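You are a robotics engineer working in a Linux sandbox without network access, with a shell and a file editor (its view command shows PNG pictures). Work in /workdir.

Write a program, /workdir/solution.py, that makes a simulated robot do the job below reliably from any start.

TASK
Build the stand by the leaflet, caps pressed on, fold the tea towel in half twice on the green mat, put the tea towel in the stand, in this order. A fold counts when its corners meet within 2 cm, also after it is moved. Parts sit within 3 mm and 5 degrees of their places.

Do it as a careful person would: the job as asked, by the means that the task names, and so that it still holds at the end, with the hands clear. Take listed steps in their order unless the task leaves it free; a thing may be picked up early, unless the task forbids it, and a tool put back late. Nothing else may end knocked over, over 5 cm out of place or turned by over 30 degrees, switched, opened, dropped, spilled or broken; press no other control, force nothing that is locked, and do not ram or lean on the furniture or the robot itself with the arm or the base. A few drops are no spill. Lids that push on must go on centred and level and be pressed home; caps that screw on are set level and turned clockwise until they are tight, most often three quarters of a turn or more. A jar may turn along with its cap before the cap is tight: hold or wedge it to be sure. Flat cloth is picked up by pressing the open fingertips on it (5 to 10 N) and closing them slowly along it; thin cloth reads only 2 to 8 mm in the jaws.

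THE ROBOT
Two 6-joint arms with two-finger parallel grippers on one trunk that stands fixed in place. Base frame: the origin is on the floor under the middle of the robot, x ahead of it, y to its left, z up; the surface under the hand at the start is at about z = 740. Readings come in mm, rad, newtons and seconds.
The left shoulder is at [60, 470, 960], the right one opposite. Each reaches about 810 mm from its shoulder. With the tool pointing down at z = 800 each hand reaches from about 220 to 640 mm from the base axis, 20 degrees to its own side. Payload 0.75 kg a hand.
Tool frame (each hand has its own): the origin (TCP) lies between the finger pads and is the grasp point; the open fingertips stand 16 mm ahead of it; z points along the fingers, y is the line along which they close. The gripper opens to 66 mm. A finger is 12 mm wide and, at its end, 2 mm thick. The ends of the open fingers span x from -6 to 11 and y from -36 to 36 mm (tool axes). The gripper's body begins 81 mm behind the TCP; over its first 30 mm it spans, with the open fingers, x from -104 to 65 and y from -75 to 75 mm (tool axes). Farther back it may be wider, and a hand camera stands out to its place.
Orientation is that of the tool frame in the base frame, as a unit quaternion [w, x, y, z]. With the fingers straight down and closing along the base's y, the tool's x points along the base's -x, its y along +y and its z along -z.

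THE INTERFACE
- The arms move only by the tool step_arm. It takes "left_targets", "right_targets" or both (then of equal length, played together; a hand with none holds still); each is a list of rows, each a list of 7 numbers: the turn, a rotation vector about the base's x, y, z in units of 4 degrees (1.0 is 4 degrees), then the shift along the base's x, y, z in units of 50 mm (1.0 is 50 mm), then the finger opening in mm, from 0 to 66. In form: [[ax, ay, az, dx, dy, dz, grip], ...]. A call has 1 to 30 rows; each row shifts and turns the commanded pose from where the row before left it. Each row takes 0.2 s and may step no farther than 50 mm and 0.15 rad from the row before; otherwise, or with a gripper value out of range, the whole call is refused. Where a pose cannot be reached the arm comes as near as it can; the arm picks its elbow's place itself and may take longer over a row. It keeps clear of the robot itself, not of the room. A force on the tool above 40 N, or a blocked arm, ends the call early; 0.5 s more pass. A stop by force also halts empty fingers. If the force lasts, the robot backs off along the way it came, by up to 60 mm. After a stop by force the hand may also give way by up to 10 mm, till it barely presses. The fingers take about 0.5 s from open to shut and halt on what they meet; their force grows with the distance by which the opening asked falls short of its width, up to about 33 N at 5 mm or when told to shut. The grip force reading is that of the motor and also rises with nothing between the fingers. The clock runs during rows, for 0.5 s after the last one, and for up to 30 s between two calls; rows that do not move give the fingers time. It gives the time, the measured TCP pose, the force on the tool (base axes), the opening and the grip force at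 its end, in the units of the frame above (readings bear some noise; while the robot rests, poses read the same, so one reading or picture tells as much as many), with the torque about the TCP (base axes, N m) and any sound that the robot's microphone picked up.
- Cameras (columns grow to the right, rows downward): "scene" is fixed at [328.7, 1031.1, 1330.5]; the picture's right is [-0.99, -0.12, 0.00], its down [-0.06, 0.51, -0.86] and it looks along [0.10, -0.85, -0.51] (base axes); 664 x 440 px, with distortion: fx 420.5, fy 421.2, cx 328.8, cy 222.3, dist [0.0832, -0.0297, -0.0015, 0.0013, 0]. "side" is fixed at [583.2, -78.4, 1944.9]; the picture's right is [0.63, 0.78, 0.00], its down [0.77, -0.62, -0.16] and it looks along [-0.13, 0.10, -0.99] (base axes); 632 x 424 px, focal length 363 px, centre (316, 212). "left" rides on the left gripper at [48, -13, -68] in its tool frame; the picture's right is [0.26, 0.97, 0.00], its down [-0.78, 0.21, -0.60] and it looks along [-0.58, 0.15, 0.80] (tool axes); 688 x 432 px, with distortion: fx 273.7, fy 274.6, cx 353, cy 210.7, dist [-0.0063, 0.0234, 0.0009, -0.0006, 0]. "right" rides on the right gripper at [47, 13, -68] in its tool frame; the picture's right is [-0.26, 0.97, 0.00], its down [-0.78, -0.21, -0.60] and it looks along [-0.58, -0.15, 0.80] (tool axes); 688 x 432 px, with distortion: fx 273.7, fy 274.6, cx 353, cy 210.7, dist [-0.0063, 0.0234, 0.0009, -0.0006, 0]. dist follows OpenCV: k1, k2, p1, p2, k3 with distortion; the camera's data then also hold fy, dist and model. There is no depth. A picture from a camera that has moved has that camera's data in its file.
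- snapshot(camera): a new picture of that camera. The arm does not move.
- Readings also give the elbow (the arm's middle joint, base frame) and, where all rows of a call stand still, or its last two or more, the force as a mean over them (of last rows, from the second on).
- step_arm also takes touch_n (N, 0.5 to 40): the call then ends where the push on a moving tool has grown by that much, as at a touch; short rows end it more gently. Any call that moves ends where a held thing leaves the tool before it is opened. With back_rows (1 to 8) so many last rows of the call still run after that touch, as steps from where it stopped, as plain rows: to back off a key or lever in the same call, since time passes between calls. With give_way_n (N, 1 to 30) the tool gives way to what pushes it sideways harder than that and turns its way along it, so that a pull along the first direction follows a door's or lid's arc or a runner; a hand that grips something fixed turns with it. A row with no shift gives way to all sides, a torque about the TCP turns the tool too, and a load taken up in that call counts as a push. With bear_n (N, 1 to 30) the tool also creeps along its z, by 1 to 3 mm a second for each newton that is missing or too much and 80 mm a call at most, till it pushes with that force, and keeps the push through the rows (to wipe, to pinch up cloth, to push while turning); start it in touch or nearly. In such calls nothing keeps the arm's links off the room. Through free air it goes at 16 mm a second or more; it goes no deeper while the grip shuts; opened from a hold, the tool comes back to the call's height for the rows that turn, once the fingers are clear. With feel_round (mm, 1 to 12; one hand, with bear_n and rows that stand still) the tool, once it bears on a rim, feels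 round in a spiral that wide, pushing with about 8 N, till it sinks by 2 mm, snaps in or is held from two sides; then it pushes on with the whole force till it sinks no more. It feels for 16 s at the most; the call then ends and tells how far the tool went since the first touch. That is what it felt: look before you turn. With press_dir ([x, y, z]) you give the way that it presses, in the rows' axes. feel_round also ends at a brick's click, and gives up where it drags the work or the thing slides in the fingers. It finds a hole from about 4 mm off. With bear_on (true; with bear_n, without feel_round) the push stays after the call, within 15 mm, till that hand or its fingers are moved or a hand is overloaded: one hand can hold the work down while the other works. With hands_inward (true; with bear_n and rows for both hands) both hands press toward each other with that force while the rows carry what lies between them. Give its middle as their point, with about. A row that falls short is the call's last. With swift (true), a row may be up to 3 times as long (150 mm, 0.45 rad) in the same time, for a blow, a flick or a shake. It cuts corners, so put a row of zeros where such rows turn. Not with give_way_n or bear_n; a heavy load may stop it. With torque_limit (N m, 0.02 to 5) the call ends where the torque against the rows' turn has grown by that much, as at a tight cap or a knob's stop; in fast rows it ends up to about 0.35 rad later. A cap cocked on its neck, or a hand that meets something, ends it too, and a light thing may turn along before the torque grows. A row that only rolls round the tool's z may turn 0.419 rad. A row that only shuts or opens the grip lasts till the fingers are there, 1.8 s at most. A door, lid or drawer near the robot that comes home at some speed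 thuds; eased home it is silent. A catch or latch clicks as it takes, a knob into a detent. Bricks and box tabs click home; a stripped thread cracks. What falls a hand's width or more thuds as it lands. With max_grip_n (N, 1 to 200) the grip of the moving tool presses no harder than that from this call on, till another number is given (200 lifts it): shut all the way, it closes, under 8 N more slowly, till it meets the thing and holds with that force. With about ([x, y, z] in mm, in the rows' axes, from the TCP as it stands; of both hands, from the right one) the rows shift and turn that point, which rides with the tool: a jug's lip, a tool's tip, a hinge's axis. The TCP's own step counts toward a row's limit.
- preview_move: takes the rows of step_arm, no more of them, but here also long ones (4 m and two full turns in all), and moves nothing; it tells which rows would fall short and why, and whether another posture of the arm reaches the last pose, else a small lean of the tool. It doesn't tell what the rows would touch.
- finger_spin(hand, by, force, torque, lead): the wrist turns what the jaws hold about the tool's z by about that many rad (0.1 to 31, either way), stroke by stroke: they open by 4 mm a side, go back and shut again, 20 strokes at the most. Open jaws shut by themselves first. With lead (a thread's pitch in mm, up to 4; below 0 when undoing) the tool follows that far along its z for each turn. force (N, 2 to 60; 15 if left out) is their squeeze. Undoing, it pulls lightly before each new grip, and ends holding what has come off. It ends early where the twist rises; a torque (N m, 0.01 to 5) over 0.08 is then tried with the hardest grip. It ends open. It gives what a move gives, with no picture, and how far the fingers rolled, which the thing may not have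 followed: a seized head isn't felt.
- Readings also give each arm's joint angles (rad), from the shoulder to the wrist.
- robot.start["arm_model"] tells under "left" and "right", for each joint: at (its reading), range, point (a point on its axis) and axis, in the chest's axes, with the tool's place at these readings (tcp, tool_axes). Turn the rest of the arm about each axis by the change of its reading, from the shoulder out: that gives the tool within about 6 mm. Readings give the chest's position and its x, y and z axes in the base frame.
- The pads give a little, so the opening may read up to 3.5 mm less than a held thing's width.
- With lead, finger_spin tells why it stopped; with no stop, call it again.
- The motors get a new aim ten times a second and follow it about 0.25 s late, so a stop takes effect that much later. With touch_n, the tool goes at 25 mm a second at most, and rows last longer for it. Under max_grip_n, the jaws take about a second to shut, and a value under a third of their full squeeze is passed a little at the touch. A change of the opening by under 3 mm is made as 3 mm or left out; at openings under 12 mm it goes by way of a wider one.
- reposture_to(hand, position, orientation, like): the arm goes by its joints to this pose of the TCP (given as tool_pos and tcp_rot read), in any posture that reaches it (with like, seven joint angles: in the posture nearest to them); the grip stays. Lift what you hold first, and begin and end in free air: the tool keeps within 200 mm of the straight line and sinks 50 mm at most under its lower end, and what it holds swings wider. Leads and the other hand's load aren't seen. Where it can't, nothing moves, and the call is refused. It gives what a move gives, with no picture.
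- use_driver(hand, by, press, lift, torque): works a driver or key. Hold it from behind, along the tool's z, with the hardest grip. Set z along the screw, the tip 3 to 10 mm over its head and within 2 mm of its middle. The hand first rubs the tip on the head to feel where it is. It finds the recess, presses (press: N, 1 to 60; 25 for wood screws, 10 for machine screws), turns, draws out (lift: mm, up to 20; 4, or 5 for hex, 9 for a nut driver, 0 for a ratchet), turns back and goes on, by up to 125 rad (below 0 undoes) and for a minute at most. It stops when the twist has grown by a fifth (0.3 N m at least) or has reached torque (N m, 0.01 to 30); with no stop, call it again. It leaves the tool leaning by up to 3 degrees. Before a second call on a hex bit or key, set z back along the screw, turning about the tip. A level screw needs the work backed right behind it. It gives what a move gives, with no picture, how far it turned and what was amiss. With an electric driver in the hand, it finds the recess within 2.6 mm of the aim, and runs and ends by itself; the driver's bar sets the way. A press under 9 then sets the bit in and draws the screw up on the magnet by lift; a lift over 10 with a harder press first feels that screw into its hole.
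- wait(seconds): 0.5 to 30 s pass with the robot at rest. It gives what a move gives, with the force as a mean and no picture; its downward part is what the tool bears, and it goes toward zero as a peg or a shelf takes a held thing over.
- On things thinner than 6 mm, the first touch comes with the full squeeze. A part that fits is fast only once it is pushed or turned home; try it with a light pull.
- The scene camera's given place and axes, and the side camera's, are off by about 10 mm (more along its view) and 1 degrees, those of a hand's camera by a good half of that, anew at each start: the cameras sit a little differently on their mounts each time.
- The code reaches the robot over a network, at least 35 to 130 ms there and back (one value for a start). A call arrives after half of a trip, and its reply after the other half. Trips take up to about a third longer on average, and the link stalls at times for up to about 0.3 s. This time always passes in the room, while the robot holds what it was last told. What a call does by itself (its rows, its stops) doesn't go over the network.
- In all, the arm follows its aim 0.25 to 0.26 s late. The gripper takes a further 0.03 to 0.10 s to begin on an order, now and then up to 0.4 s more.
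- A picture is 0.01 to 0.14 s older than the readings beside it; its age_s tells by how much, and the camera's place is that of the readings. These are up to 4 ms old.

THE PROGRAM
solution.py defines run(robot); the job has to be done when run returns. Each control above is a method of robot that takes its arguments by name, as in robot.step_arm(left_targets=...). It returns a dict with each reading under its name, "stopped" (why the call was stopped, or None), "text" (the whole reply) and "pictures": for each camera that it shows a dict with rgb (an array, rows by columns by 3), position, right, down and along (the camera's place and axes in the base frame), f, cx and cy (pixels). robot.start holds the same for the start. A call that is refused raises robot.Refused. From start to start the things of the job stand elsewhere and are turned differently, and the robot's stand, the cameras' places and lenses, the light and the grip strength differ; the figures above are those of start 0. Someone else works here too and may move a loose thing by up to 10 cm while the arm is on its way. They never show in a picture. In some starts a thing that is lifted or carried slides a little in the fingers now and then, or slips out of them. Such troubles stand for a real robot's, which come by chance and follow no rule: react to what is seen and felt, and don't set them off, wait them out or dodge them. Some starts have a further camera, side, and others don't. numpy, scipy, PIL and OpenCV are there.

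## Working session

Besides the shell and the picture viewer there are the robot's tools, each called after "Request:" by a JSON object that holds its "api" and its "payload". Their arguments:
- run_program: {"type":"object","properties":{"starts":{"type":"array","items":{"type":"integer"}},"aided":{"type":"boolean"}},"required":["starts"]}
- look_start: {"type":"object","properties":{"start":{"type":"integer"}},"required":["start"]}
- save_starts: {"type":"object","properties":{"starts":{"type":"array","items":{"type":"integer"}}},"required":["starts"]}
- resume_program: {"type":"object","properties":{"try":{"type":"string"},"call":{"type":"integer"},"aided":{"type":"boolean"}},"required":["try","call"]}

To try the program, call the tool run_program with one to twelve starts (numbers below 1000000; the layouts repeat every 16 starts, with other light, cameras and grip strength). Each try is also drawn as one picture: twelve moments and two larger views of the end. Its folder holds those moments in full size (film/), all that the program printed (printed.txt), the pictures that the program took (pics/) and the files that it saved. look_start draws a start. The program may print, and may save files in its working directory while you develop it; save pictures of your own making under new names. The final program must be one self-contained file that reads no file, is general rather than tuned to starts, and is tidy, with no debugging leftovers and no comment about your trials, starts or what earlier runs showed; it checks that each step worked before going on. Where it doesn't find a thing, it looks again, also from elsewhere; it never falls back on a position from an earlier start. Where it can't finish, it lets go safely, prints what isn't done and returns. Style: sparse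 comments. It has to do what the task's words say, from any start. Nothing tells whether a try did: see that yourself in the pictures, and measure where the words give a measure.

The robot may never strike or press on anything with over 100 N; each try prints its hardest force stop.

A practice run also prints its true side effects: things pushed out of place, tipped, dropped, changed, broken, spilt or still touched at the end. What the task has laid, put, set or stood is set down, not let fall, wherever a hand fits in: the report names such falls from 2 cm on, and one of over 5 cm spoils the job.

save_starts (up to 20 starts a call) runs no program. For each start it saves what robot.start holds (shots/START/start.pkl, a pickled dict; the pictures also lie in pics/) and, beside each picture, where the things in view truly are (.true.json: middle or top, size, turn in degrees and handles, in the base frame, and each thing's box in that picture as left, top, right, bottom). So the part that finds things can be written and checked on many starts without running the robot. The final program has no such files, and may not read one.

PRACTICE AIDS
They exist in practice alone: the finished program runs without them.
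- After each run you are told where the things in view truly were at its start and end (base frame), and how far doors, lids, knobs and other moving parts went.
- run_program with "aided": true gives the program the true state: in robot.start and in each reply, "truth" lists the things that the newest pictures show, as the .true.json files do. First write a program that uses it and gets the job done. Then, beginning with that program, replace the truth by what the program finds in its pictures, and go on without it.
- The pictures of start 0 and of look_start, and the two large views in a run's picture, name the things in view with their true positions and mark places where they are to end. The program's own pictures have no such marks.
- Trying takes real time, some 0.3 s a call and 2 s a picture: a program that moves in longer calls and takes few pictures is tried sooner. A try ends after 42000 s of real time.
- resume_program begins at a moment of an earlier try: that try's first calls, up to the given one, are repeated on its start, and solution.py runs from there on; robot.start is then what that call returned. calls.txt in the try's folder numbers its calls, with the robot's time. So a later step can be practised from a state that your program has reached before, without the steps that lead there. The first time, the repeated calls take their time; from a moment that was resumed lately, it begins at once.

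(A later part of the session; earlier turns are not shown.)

```bash
cd /workdir && cat src/g_build.py
```

```text
# ---------------------------------------------------------------- building the stand

MIDDLE = np.array([430.0, 0.0, CLOTH])
ACROSS = rz(np.pi / 2)
LEAFLET = [(LONG, frame([0, -DOWEL_Y, 0])), (LONG, frame([0, DOWEL_Y, 0])),
           (SHORT, frame([DOWEL_X, 0, 11], ACROSS)), (SHORT, frame([-DOWEL_X, 0, 11], ACROSS)),
           (LONG, frame([0, -DOWEL_Y, 22])), (LONG, frame([0, DOWEL_Y, 22])),
           (SHORT, frame([DOWEL_X, 0, 33], ACROSS)), (SHORT, frame([-DOWEL_X, 0, 33], ACROSS)),
           (BOARD, frame([DOWEL_X, 0, 44], ACROSS))]
CAP_SEATS = np.array([[-DOWEL_X, y, SLATS_TOP + CAP_HEIGHT / 2] for y in (-DOWEL_Y, DOWEL_Y)])
CARRY = {'left': TABLE + 50, 'right': BASE + WOOD_TOP + 22}
LEFT_VIEWS = ((300, 420, 5), (410, 330, 5), (520, 430, 5), (640, 350, 12), (750, 400, 25))
RIGHT_VIEWS = ((330, -430, 5), (500, -380, 5))
LEFT_SIDE, RIGHT_SIDE, BOTH_SIDES = ((200, 60), (900, 780)), ((180, -780), (820, -100)), ((180, -780), (900, 780))
PECKS = np.array([[0, 0, 0], [0, 0, 0], [0, 2, 0], [0, -2, 0], [-2, 0, 0], [2, 0, 0]])


def spine(bar, pose):
    return apply(pose, np.linspace(*bar.holes, 40)[2:-2])


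def side_lean(arm, pose):
    """How far the hand has to lean across a slat at pose to reach it."""
    grip = leaned(arm, tool_pose(pose[:3, 3] + TIP * UP, bearing(pose[:, 0])), pose[:3, 3], margin=0.03)
    return np.arcsin(abs(grip[2, 1]))


class Builder(Hands):
    """Puts the stand together. The left hand passes the parts to the right one by laying them on the mat."""

    def __init__(self, robot):
        super().__init__(robot)
        self.mat = self.swap = self.stand = self.board = None
        self.slats, self.caps, self.built, self.capped = [], [], [], []
        self.troubled, self.misses = False, 0
        self.trials = []  #dev

    def prepare(self):
        shots = []
        for arm in self.arms:
            self.resync(arm, tool_pose(arm.shoulder + [260, 0, 40], 0))
        for arm in self.arms:
            for pose in calibration_poses(arm, MIDDLE):
                self.move(arm, pose)
                shots.append(self.shoot(arm, 'cal'))
            self.rest(arm)
        if calibrate(self.arms, shots, MIDDLE) > 1:
            raise Trouble('the hand cameras could not be calibrated')
        self.mat = find_mat(shots)
        self.swap = np.array([self.mat[0, 3] - 154, 0.3 * self.mat[1, 3], TABLE])

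    def survey(self, arm, views):
        return [self.look(arm, np.array([x, y, TRAY]), 0, 370, 10, tilt, 'survey') for x, y, tilt in views]

    def survey_parts(self):
        """Finds the loose slats and caps; after a trouble they may lie anywhere."""
        shots, region = self.survey(self.left, LEFT_VIEWS), BOTH_SIDES if self.troubled else LEFT_SIDE
        for arm, views in zip(self.arms, ((), RIGHT_VIEWS)) if self.troubled else ():
            shots += self.survey(arm, [(x, arm.side * 130, 8) for x in (600, 450, 300)] + list(views))
            self.rest(arm)
        fitted = [apply(spot, points) for bar, spot in self.built for points in bar.shape.corners]
        shots = [shot.without(fitted + [seat + points for seat in CAP_SEATS for points in CAP], self.stand) for shot in shots]
        self.slats, self.caps = find_slats(shots, *region), find_caps(shots, *region)
        say('SLATS', *['%s(%d,%d,%d)%.2f' % (bar.name[0], *pose[:3, 3], merit) for bar, pose, merit in self.slats], np.array(self.caps).ravel())  #dev

    def nearer_arm(self, spot):
        return self.left if spot[1] > -20 else self.right

    def survey_stand(self):
        shots = self.survey(self.right, RIGHT_VIEWS)
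        pose, reds = find_stand(shots, self.mat, SLAT_HEIGHT * (len(self.built) // 2), *RIGHT_SIDE)
        if reds < 0.3:
            raise Trouble('the base of the stand was not found')
        self.stand = pose
        return shots

    def stand_shape(self):
        corners = [apply(spot, block) for bar, spot in self.built for block in bar.shape.blocks]
        return stand_shape([(pair.min(0), pair.max(0)) for pair in corners] + [(seat - 11, seat + 11) for seat in self.capped])

    def measure_stand(self, bar=None, held=None):
        """Brings the stand's pose up to date from two close views."""
        for _ in range(2):
            ahead = bearing(self.stand[:, 0])
            shots = [self.look(self.right, apply(self.stand, spot), ahead + turn, 270, 12, tilt, 'stand')
                     for spot, turn, tilt in (([-100, 60, 0], -0.2, 16), ([100, -60, 0], 1.5, 18))]
            if bar:
                shots = [shot.without(bar.shape.corners, shot.tool @ held) for shot in shots]
            shape = self.stand_shape()
            pose = search(shape, self.stand, shots, np.array([6, 6, 0, 0, 0, 2]))
            pose, support = fit(shape, pose, shots, np.array([3, 3, 1, 0.1, 0.1, 1]))
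            say('STAND', pose[:3, 3], float(deg(bearing(pose[:, 0]))), support, 'moved', (inverse(self.stand) @ pose)[:3, 3], deg(turn_of(inverse(self.stand) @ pose)))  #dev
            keep('stand', self.calls, pose, len(self.built))  #dev
            if support > 0.6:
                self.stand = pose
                return shots
            self.survey_stand()
        raise Trouble('the stand was not found')

    def check_stand(self, bar, held):
        """One more look at the stand, with the hand turned as it is for a long slat."""
        shot = self.look(self.right, apply(self.stand, [-100, 60, 0]), bearing(self.stand[:, 0]) - 0.2, 230, 12, 16, 'check')
        shot = shot.without(bar.shape.corners, shot.tool @ held)
        pose, support = fit(self.stand_shape(), self.stand, [shot], np.array([1, 1, 0.1, 0.05, 0.05, 0.3]))
        say('   check', support, (inverse(self.stand) @ pose)[:3, 3])  #dev
        if support < 0.5 or norm((pose - self.stand)[:2, 3]) > 2:
            self.measure_stand(bar, held)
        elif bar is LONG:
            self.stand = pose

    def measure(self, arm, bar, guess):
        """The pose of the bar that lies nearest to guess."""
        for _ in range(3):
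            centre, shots = apply(guess, [0, 0, SLAT_HEIGHT]), []
            for distance, tilt in ((190, 9), (250, 20)):
                shots.append(self.look(arm, centre, handy(arm, centre, bearing(guess[:, 1])), distance, tilt=tilt, tag='bar'))
                if bar is BOARD:
                    found = [find_board(shots[-1], guess)]
                else:
                    found = [slat[1:] for slat in find_slats(shots, centre[:2] - 220, centre[:2] + 220) if slat[0] is bar]
                found = [option for option in found if norm(option[0][:2, 3] - centre[:2]) < 130]
                pose, merit = min(found or [(guess, 0)], key=lambda option: norm(option[0][:2, 3] - centre[:2]))
                say('BAR', bar.name, pose[:3, 3], float(deg(bearing(pose[:, 0]))), float(merit), len(found))  #dev
                if merit > (0.55 if bar is BOARD else 0.7):
                    break
            if merit < 0.45:
                break
            if norm(pose[:2, 3] - centre[:2]) < 20:
                return pose
            guess = pose
        raise Trouble(f'a {bar.name} is not where it was')

    def take(self, arm, bar, pose):
        """Grips a bar in its middle; returns its pose in the hand."""
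        tips = apply(pose, [0, 0, SIGN_TOP - 22 if bar is BOARD else 3.5])
        grip = tool_pose(tips + TIP * UP, handy(arm, tips, bearing(pose[:, 0])))
        grip = leaned(arm, grip, tips, margin=0.03)
        grip = raised(grip, 6 * np.abs(grip[2, :2]).sum())
        width = self.grasp(arm, grip, 22 if bar is BOARD else 32)
        say('TAKE', arm.name, bar.name, width, (inverse(arm.pose) @ pose)[:3, 3], deg(np.arcsin(grip[2, :2])))  #dev
        if abs(width - (7 if bar is BOARD else 17)) > 2.5:
            self.let_go(arm)
            raise Trouble(f'the {arm.name} hand missed a {bar.name}')
        return squared(inverse(arm.pose) @ pose)

    def put(self, arm, held, pose, height, *by_way_of):
        """Sets the held thing down at pose, carrying it at the given height."""
        tool = pose @ inverse(held)
        self.travel(arm, *by_way_of, raised(tool, height - pose[2, 3]), raised(tool, 20), height=height + (tool - pose)[2, 3])
        self.lower(arm, tool)
        self.let_go(arm)

    def lay_on_swap(self, arm, held):
        pose = frame(self.swap, rz(np.sign(held[0, 0]) * arm.side * np.pi / 2))
        clear_of_leaflet = shifted(arm.goal, [min(self.mat[0, 3] + 20 - arm.goal[0, 3], 0), 0, CARRY[arm.name] + held[2, 3] - arm.goal[2, 3]])
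        self.put(arm, held, pose, CARRY[arm.name], *[clear_of_leaflet] * (arm is self.left))
        return pose

    def park_board(self):
        """Takes the price board out between the dowels to a bare spot of the table."""
        arm, shots = self.right, self.survey_stand()
        pose = self.measure(arm, BOARD, self.stand @ frame(axes=ACROSS) if self.board is None else self.board)
        footprint = [[x, y, 0] for x in range(-120, 121, 10) for y in (-20, 0, 20)]
        spots = [raised(self.stand @ frame([x, y, 0]), TABLE - BASE) for x, y in ((0, -190), (40, -190), (80, -190), (0, -170))]
        spot = max(spots, key=lambda spot: min(share_of(WOOD, apply(spot, footprint), shots), 0.95))
        held = self.take(arm, BOARD, pose)
        spot = spot if held[0, 0] < 0 else spot @ HALF_TURN
        between = np.abs(apply(inverse(self.stand) @ pose, BOARD.holes)[:, 0]).max() < 70
        height = BASE + 12 if between else CARRY[arm.name]
        gate = at_height(spots[0][:3, 3], height + held[2, 3])
        try:
            self.put(arm, held, spot, height, *(frame(gate, tool[:3, :3]) for tool in (arm.goal, spot @ inverse(held))))
        finally:
            level = BASE if apply(inverse(self.stand), arm.goal[:3, 3])[1] > -113 else TABLE
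            self.board = frame(at_height(arm.goal[:3, 3], level), rz(bearing((arm.goal @ held)[:, 0])))
        self.measure_stand()

    def bring_near(self, arm, bar, pose):
        """Rakes a slat toward the robot with the shut fingers until it can be gripped, as far as the table is bare."""
        centre, heading = pose[:3, 3], arm.natural_heading(pose[:3, 3])
        ahead = toward(heading + wrap(bearing(pose[:, 1]) - heading, np.pi))
        shot, by = self.look(arm, centre - 125 * ahead, heading, 260, 4, 4, 'lane'), -20 * ahead
        while norm(by) < 120 and side_lean(arm, shifted(pose, by)) > rad(11):
            lane = apply(shifted(pose, by - 20 * ahead - SLAT_HEIGHT * UP), np.linspace(*bar.holes * [1.1, 1, 1], 40))
            if share_of(WOOD, lane, [shot]) < 0.93:
                break
            by -= 5 * ahead
        points = [centre + 16 * ahead + 3 * UP + share * by for share in (0, 0.3, 0.6, 1)]
        hook = [tip_pose(point, heading, least_pitch(arm, point, heading, 0.08, 45)) for point in points]
        self.travel(arm, raised(hook[0], 45), raised(hook[0], 18), opening=0)
        self.settle(arm, within=2)
        self.move_together({arm: hook[:1]}, speed=30, push={arm: -2 * UP})
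        say('DRAG', centre, by, apply(arm.pose, TIP * UP) - apply(arm.goal, TIP * UP), arm.force); self.shoot(arm, 'rake')  #dev
        self.move_together({arm: hook[1:]}, speed=40, push={arm: -2 * UP})
        self.move(arm, raised(shifted(hook[-1], 6 * ahead), 50), speed=100)
        self.jaws(arm, OPEN)
        return shifted(pose, by)

    def pass_slat(self, bar):
        """Lays a slat of that kind where the right hand takes it: a stray one first, else the nearest."""
        if not any(slat[0] is bar for slat in self.slats):
            self.survey_parts()
        ranks = {k: (merit < 0.75, pose[1, 3] > 130, norm(pose[:2, 3] - self.left.shoulder[:2]))
                 for k, (kind, pose, merit) in enumerate(self.slats) if kind is bar}
        if not ranks:
            raise Trouble(f'no {bar.name} was found')
        pose = self.slats.pop(min(ranks, key=ranks.get))[1]
        if norm(pose[:2, 3] - self.swap[:2]) < 30:
            return pose
        arm = self.nearer_arm(pose[:3, 3])
        pose = self.measure(arm, bar, pose)
        for _ in range(3):
            if side_lean(arm, pose) < rad(17):
                break
            pose = self.measure(arm, bar, self.bring_near(arm, bar, pose))
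        pose = self.lay_on_swap(arm, self.take(arm, bar, pose))
        self.rest(arm)
        return pose

    def take_to_mount(self, bar, guess):
        """The right hand takes a bar; returns its exact pose in the hand and a picture of it there."""
        arm = self.right
        pose = self.measure(arm, bar, guess)
        if pose[:3, 0] @ guess[:3, 0] < 0:
            pose = pose @ HALF_TURN
        held = self.take(arm, bar, pose)
        shot = self.shoot(arm, 'ref')
        pose, support = fit(bar.shape, shot.tool @ held, [shot], np.array([0.01, 1, 0.1, 0.1, 0.1, 0.5]))
        held = inverse(shot.tool) @ pose
        say('HELD', held[:3, 3], float(deg(wrap(bearing(held[:, 0]), np.pi))), deg(held[2, :2]), support)  #dev
        if support < 0.3 and bar is not BOARD:
            raise Trouble(f'a {bar.name} does not lie in the hand as it should')
        return held, shot

    def wiggle(self, arm, held, depth, bias):
        """Sinks by depth while the ends of the held bar wander, so that each hole passes over its dowel."""
        start, rows = arm.goal, []
        for k in range(1, 41):
            wrist = frame(-HAND * UP, spin(held[:3, 1] * rad(0.65) * np.sin(np.pi * k / 10))) @ frame(HAND * UP)
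            swing = held @ frame(axes=rz(rad(1.3) * np.sin(np.pi * k / 4))) @ inverse(held)
            rows.append(arm.reading_for(raised(start, -depth * k / 40) @ wrist @ swing) + bias)
        arm.goal = raised(start, -depth)
        return self.send({arm: rows})

    def mount(self, bar, spot, held, before):
        """Threads the held bar on its dowels, the taller one first, and lowers it; False if it is still in the hand."""
        arm, ends = self.right, bar.holes * [1, 1, 0]
        tool = self.stand @ spot @ inverse(held)
        if bar is not BOARD and tool[:3, 0] @ toward(handy(arm, tool[:3, 3], heading_of(tool))) > 0:
            spot = spot @ HALF_TURN
        tops = np.where(apply(spot, ends)[:, 0] > 0, WOOD_TOP, RED_TOP)

        def pivot(tag):
            return pivot_in_hand(before, self.shoot(arm, tag), bar, held)

        def heights(angle):
            return apply(inverse(self.stand) @ arm.pose @ pivoted(held, angle), ends)[:, 2]

        self.check_stand(bar, held)
        place = self.stand @ shifted(spot, PECKS[self.misses % len(PECKS)])
        aim = raised(place, tops.max() - spot[2, 3]) @ inverse(held)
        self.travel(arm, raised(aim, 20), height=aim[2, 3] + 20)
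        bias, (angle, slid) = self.home_in(arm, raised(aim, 6), within=0.55), pivot('hover')
        seat = raised(arm.goal, (place @ inverse(held) - arm.goal)[2, 3])
        at = (apply(inverse(self.stand) @ arm.pose @ held, ends) - apply(spot, ends))[:, :2].ravel()  #dev
        if slid:
            say('SLID')  #dev
            self.move(arm, raised(aim, 30))
            return False
        for top in np.unique(tops)[::-1]:
            stopped = self.wiggle(arm, held, heights(angle)[tops == top].max() - top + 6, bias)
            if not stopped and heights(angle).min() > top - 4.5 and bar is not LONG:
                self.press(arm, [6, 10], aim[2, 3] - 4)
            angle, _ = pivot('engaged')
            say('PECK', bar.name, self.misses, heights(angle) - tops, float(deg(angle)), at, (apply(inverse(self.stand) @ arm.pose @ held, ends) - apply(spot, ends))[:, :2].ravel(), arm.force)  #dev
            if stopped or heights(angle)[tops == top].max() > top - 2:
                self.misses += 1
                self.move(arm, raised(arm.goal, aim[2, 3] + 35 - arm.goal[2, 3]), speed=60)
                if arm.force[2] > -5.5 or abs(pivot('lifted')[0]) < rad(6):
                    return False
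                self.move(arm, raised(aim, -6), speed=60)
                break
        else:
            self.sink(arm, [raised(seat, -2)], bias, 3.0)
            if heights(angle).mean() > spot[2, 3] + 2:
                self.press(arm, [6, 10], seat[2, 3] + 1)
        say('SEAT', heights(0) - spot[2, 3], arm.force, (inverse(self.stand @ spot) @ arm.pose @ held)[:3, 3])  #dev
        seated = heights(0).mean() < spot[2, 3] + 4
        if bar is BOARD and not seated:
            self.misses += 1
            self.move(arm, raised(arm.goal, aim[2, 3] + 35 - arm.goal[2, 3]), speed=60)
            return False
        self.let_go(arm)
        if not seated:
            raise Trouble(f'a {bar.name} sticks on its dowels')
        return True

    def add(self, count):
        """Puts on the part that the leaflet has after so many others."""
        bar, spot = LEAFLET[count]
        if len(self.built) == count:
            self.misses = 0
            guess = self.board if bar is BOARD else self.pass_slat(bar)
            for _ in range(10):
                held, before = self.take_to_mount(bar, guess)
                if self.mount(bar, spot, held, before):
                    break
                if bar is BOARD:
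                    self.put(self.right, held, self.right.taken @ held, CARRY['right'])
                else:
                    guess = self.lay_on_swap(self.right, held)
                self.measure_stand()
            else:
                raise Trouble(f'a {bar.name} does not go on its dowels')
            self.built.append((bar, spot))
        shots = self.measure_stand()
        share = share_of(bar.colour, spine(bar, self.stand @ spot), shots)
        _, support = fit(bar.shape, self.stand @ spot, shots, np.array([1, 1, 1, 0.1, 0.1, 0.3]))
        say('BUILT', len(self.built), float(share), float(support), 'call', self.calls)  #dev
        if support + 0.3 * share < 0.58:
            self.built.pop()
            raise Trouble(f'a {bar.name} is not in its place')

    def measure_cap(self, arm, spot, least=0.8):
        """The pose of the cap near spot, and how well it fits."""
        for _ in range(3):
            heading = arm.natural_heading(spot)
            shots = [self.look(arm, spot, heading, 160, 14, 12, 'cap')]
            found = find_caps(shots, spot[:2] - 130, spot[:2] + 130)
            if not found:
                break
            aimed, spot = spot, min(found, key=lambda cap: norm(cap - spot))
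            if norm(aimed - spot) < 25:
                shots.append(self.look(arm, spot, heading - arm.side * 0.5, 190, 14, 38, 'cap'))
                pose, overlap = cap_pose(shots, spot)
                say('CAP', pose[:3, 3], pose[:3, 2], overlap)  #dev
                if overlap > least:
                    return pose, overlap
        raise Trouble('a cap is not where it was')

    def take_cap(self, arm, pose, grip):
        width = self.grasp(arm, grip, 38)
        say('TAKE cap', width, (inverse(arm.pose) @ pose)[:3, 3], deg(np.arcsin(grip[2, :2])))  #dev
        if not 19 < width < 25:
            self.let_go(arm)
            raise Trouble(f'the {arm.name} hand missed a cap')
        held = inverse(arm.pose) @ pose
        held[1, 3] = 0
        return held

    def take_upright_cap(self, arm, pose):
        tips = pose[:3, 3] - 4.5 * UP
        grip = leaned(arm, tool_pose(tips + TIP * UP, arm.natural_heading(tips)), pose[:3, 3] + 3 * UP, margin=0.01)
        return self.take_cap(arm, frame(pose[:3, 3], rz(heading_of(grip))), grip)

    def put_cap(self, arm, held, tool):
        """Sets the held cap down at the place of tool, with the hand turned that way; it rights itself from a small tilt."""
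        axes, heading = (tool @ held)[:3, :3], arm.natural_heading(arm.goal[:3, 3])
        place = frame(tool[:3, 3] - (np.concatenate(CAP) @ axes[2]).min() * UP, axes)
        nearer = arm.shoulder + min(norm((arm.goal[:3, 3] - arm.shoulder)[:2]), 500) * toward(heading)
        self.put(arm, held, place, CARRY[arm.name] + 5, tool_pose(at_height(nearer, CARRY[arm.name] + 20), heading))
        return place[:3, 3]

    def turn_cap(self, arm, pose):
        """Takes a cap that is not upright with the hand leaning one way and sets it down leaning the other."""
        centre, head = pose[:3, 3], pose[:3, 2]
        heading = bearing(head) if head[2] > -0.9 else arm.natural_heading(centre)
        way = np.sign(toward(heading) @ toward(handy(arm, centre, heading)))
        grip = tool_pose(centre, handy(arm, centre, heading), -way * rad(33))
        held = self.take_cap(arm, pose, leaned(arm, shifted(grip, -9 * grip[:3, 2]), centre, margin=0.03))
        return self.put_cap(arm, held, tool_pose(self.swap + [0, arm.side * 100 * (way < 0), 0], -arm.side * np.pi / 2, way * rad(35)))

    def pass_cap(self):
        """Stands a cap where the right hand takes it."""
        if not self.caps:
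            self.survey_parts()
        if not self.caps:
            raise Trouble('no cap was found')
        self.caps.sort(key=lambda spot: norm(spot - self.swap))
        spot = self.caps.pop(0)
        arm = self.nearer_arm(spot)
        for _ in range(4):
            pose, _ = self.measure_cap(arm, spot)
            if pose[2, 2] > 0.9:
                break
            spot = self.turn_cap(arm, pose)
        else:
            raise Trouble('a cap does not stand upright')
        spot = pose[:3, 3]
        if norm((spot - self.swap)[:2]) > 35:
            held = self.take_upright_cap(arm, pose)
            spot = self.put_cap(arm, held, tool_pose(self.swap, arm.natural_heading(self.swap), min(np.arccos(-held[2, 2]), rad(22))))
        self.rest(arm)
        return spot

    def over_dowel(self, seat, held):
        """The tool's pose in which the held cap stands on top of that seat's dowel."""
        arm = self.right
        for again in (False, True):
            if again:
                self.measure_stand()
            top = apply(self.stand, at_height(seat, RED_TOP))
            heading = arm.natural_heading(top)
            shot = self.look(arm, top, heading, 125, 14, 10, 'stub')
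            stub, overlap = match(STUB, frame(top), [shot], [red_near(shot, top - 5 * UP, 12)], [2, 2, 0, 0])
            if overlap > 0.7:
                break
        cap = shot.tool @ held
        seen, covers = match(CAP, cap, [shot], [red_near(shot, cap[:3, 3], 15)], [1, 1, 0, 0])
        say('STUB', stub[:3, 3] - top, overlap, 'in hand', (inverse(cap) @ seen)[:3, 3], covers)  #dev
        if overlap < 0.7 or covers < 0.75 or norm((seen - cap)[:3, 3]) > 4:
            raise Trouble('a cap or its dowel is not where it was')
        return frame(stub[:3, 3] + CAP_HEIGHT / 2 * UP, rz(heading - arm.side * CAMERA_TURN)) @ inverse(seen) @ shot.tool

    def set_cap(self, seat):
        """Fetches a cap and feels it onto its dowel. It is only let go once it has sunk."""
        arm = self.right
        held = self.take_upright_cap(arm, self.measure_cap(arm, self.pass_cap())[0])
        for _ in range(3):
            aim = self.over_dowel(seat, held)
            aim = shifted(aim, self.trials.pop(0) if self.trials else np.zeros(3))  #dev
            self.move(arm, raised(aim, 22))
            bias = self.home_in(arm, raised(aim, 5), within=0.5)
            self.sink(arm, [raised(arm.goal, -4)], bias, 1.0)
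            say('   touch', (arm.pose - aim)[:3, 3], arm.force); t = self.clock  #dev
            felt = self.send({arm: [arm.aim] * 3}, bear_n=8, feel_round=4, press_dir=[0, 0, -1])
            say('CAPSUNK', self.clock - t, (arm.pose - aim)[:3, 3], arm.opening, felt)  #dev
            if arm.pose[2, 3] < aim[2, 3] - 3.5 or self.snaps > len(self.capped):
                self.let_go(arm)
                return
            self.move(arm, raised(arm.goal, 30), speed=60)
        raise Trouble('a cap does not go on its dowel')

    def cap_sits(self, seat):
        """Whether there is a cap on that seat's dowel. A cocked one is squeezed upright, across the way that it was held."""
        arm, place = self.right, apply(self.stand, seat)
        try:
            pose, overlap = self.measure_cap(arm, place, 0.6)
        except Trouble:
            return False
        say('CAPPED', pose[:3, 3] - place, overlap)  #dev
        if norm(pose[:3, 3] - place) > 18:
            return False
        if overlap < 0.8 and self.snaps == len(self.capped):
            self.grasp(arm, tool_pose(place + TIP * UP, arm.natural_heading(place) + np.pi / 2), 50)
            self.let_go(arm)
        return True

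    def add_cap(self, seat):
        """Each cap snaps once as it goes home."""
        arm = self.right
        if not (self.troubled and self.cap_sits(seat)):
            self.set_cap(seat)
            if not self.cap_sits(seat):
                raise Trouble('a cap did not stay on its dowel')
        if self.snaps == len(self.capped):
            head = apply(self.stand, seat + CAP_HEIGHT / 2 * UP)
            above = tool_pose(head + (TIP + 3) * UP, arm.natural_heading(head))
            self.travel(arm, raised(above, 40), raised(above, 14), opening=0)
            self.settle(arm, within=1.5, tries=3)
            self.follow({arm: [above]}, speed=30)
            self.press(arm, [5, 8, 12, 16, 20, 25, 30] if self.snaps == len(self.capped) else [], 0)
            say('PROUD', apply(inverse(self.stand) @ arm.pose, TIP * UP)[2] - SLATS_TOP - CAP_HEIGHT)  #dev
            self.move(arm, raised(arm.pose, 40), speed=60)
            self.jaws(arm, OPEN)
        if self.snaps == len(self.capped):
            raise Trouble('a cap is not home')
        self.capped.append(seat)
        self.measure_stand()
```

```bash
cd /workdir && python3 - <<'E'
exec(open('dev/ed.py').read())
sub('src/h_towel.py',
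("stops=((-15, 110, 90, 0), (-25, 20, 90, 0.18), (-15, -55, 85, 0.55), (35, -80, 65, 0.82), (78, -72, 42, 1), (82, -56, 8, 1)))",
 "stops=((-15, 110, 90, 0), (-28, 20, 90, 0.18), (-24, -76, 85, 0.5), (28, -100, 66, 0.8), (72, -90, 48, 1), (88, -72, 36, 1)))"))
E
sed -i '1s/.*/VARIANTS = {0: {}}/' dev/e51.py
python3 dev/build.py dev/devtools.py dev/e50.py && python3 -c "import ast;ast.parse(open('solution.py').read())"; df -h /workdir | tail -1; du -sh runs
```

```text
/dev/vda        252G   13G   69G  16% /
11G	runs
```

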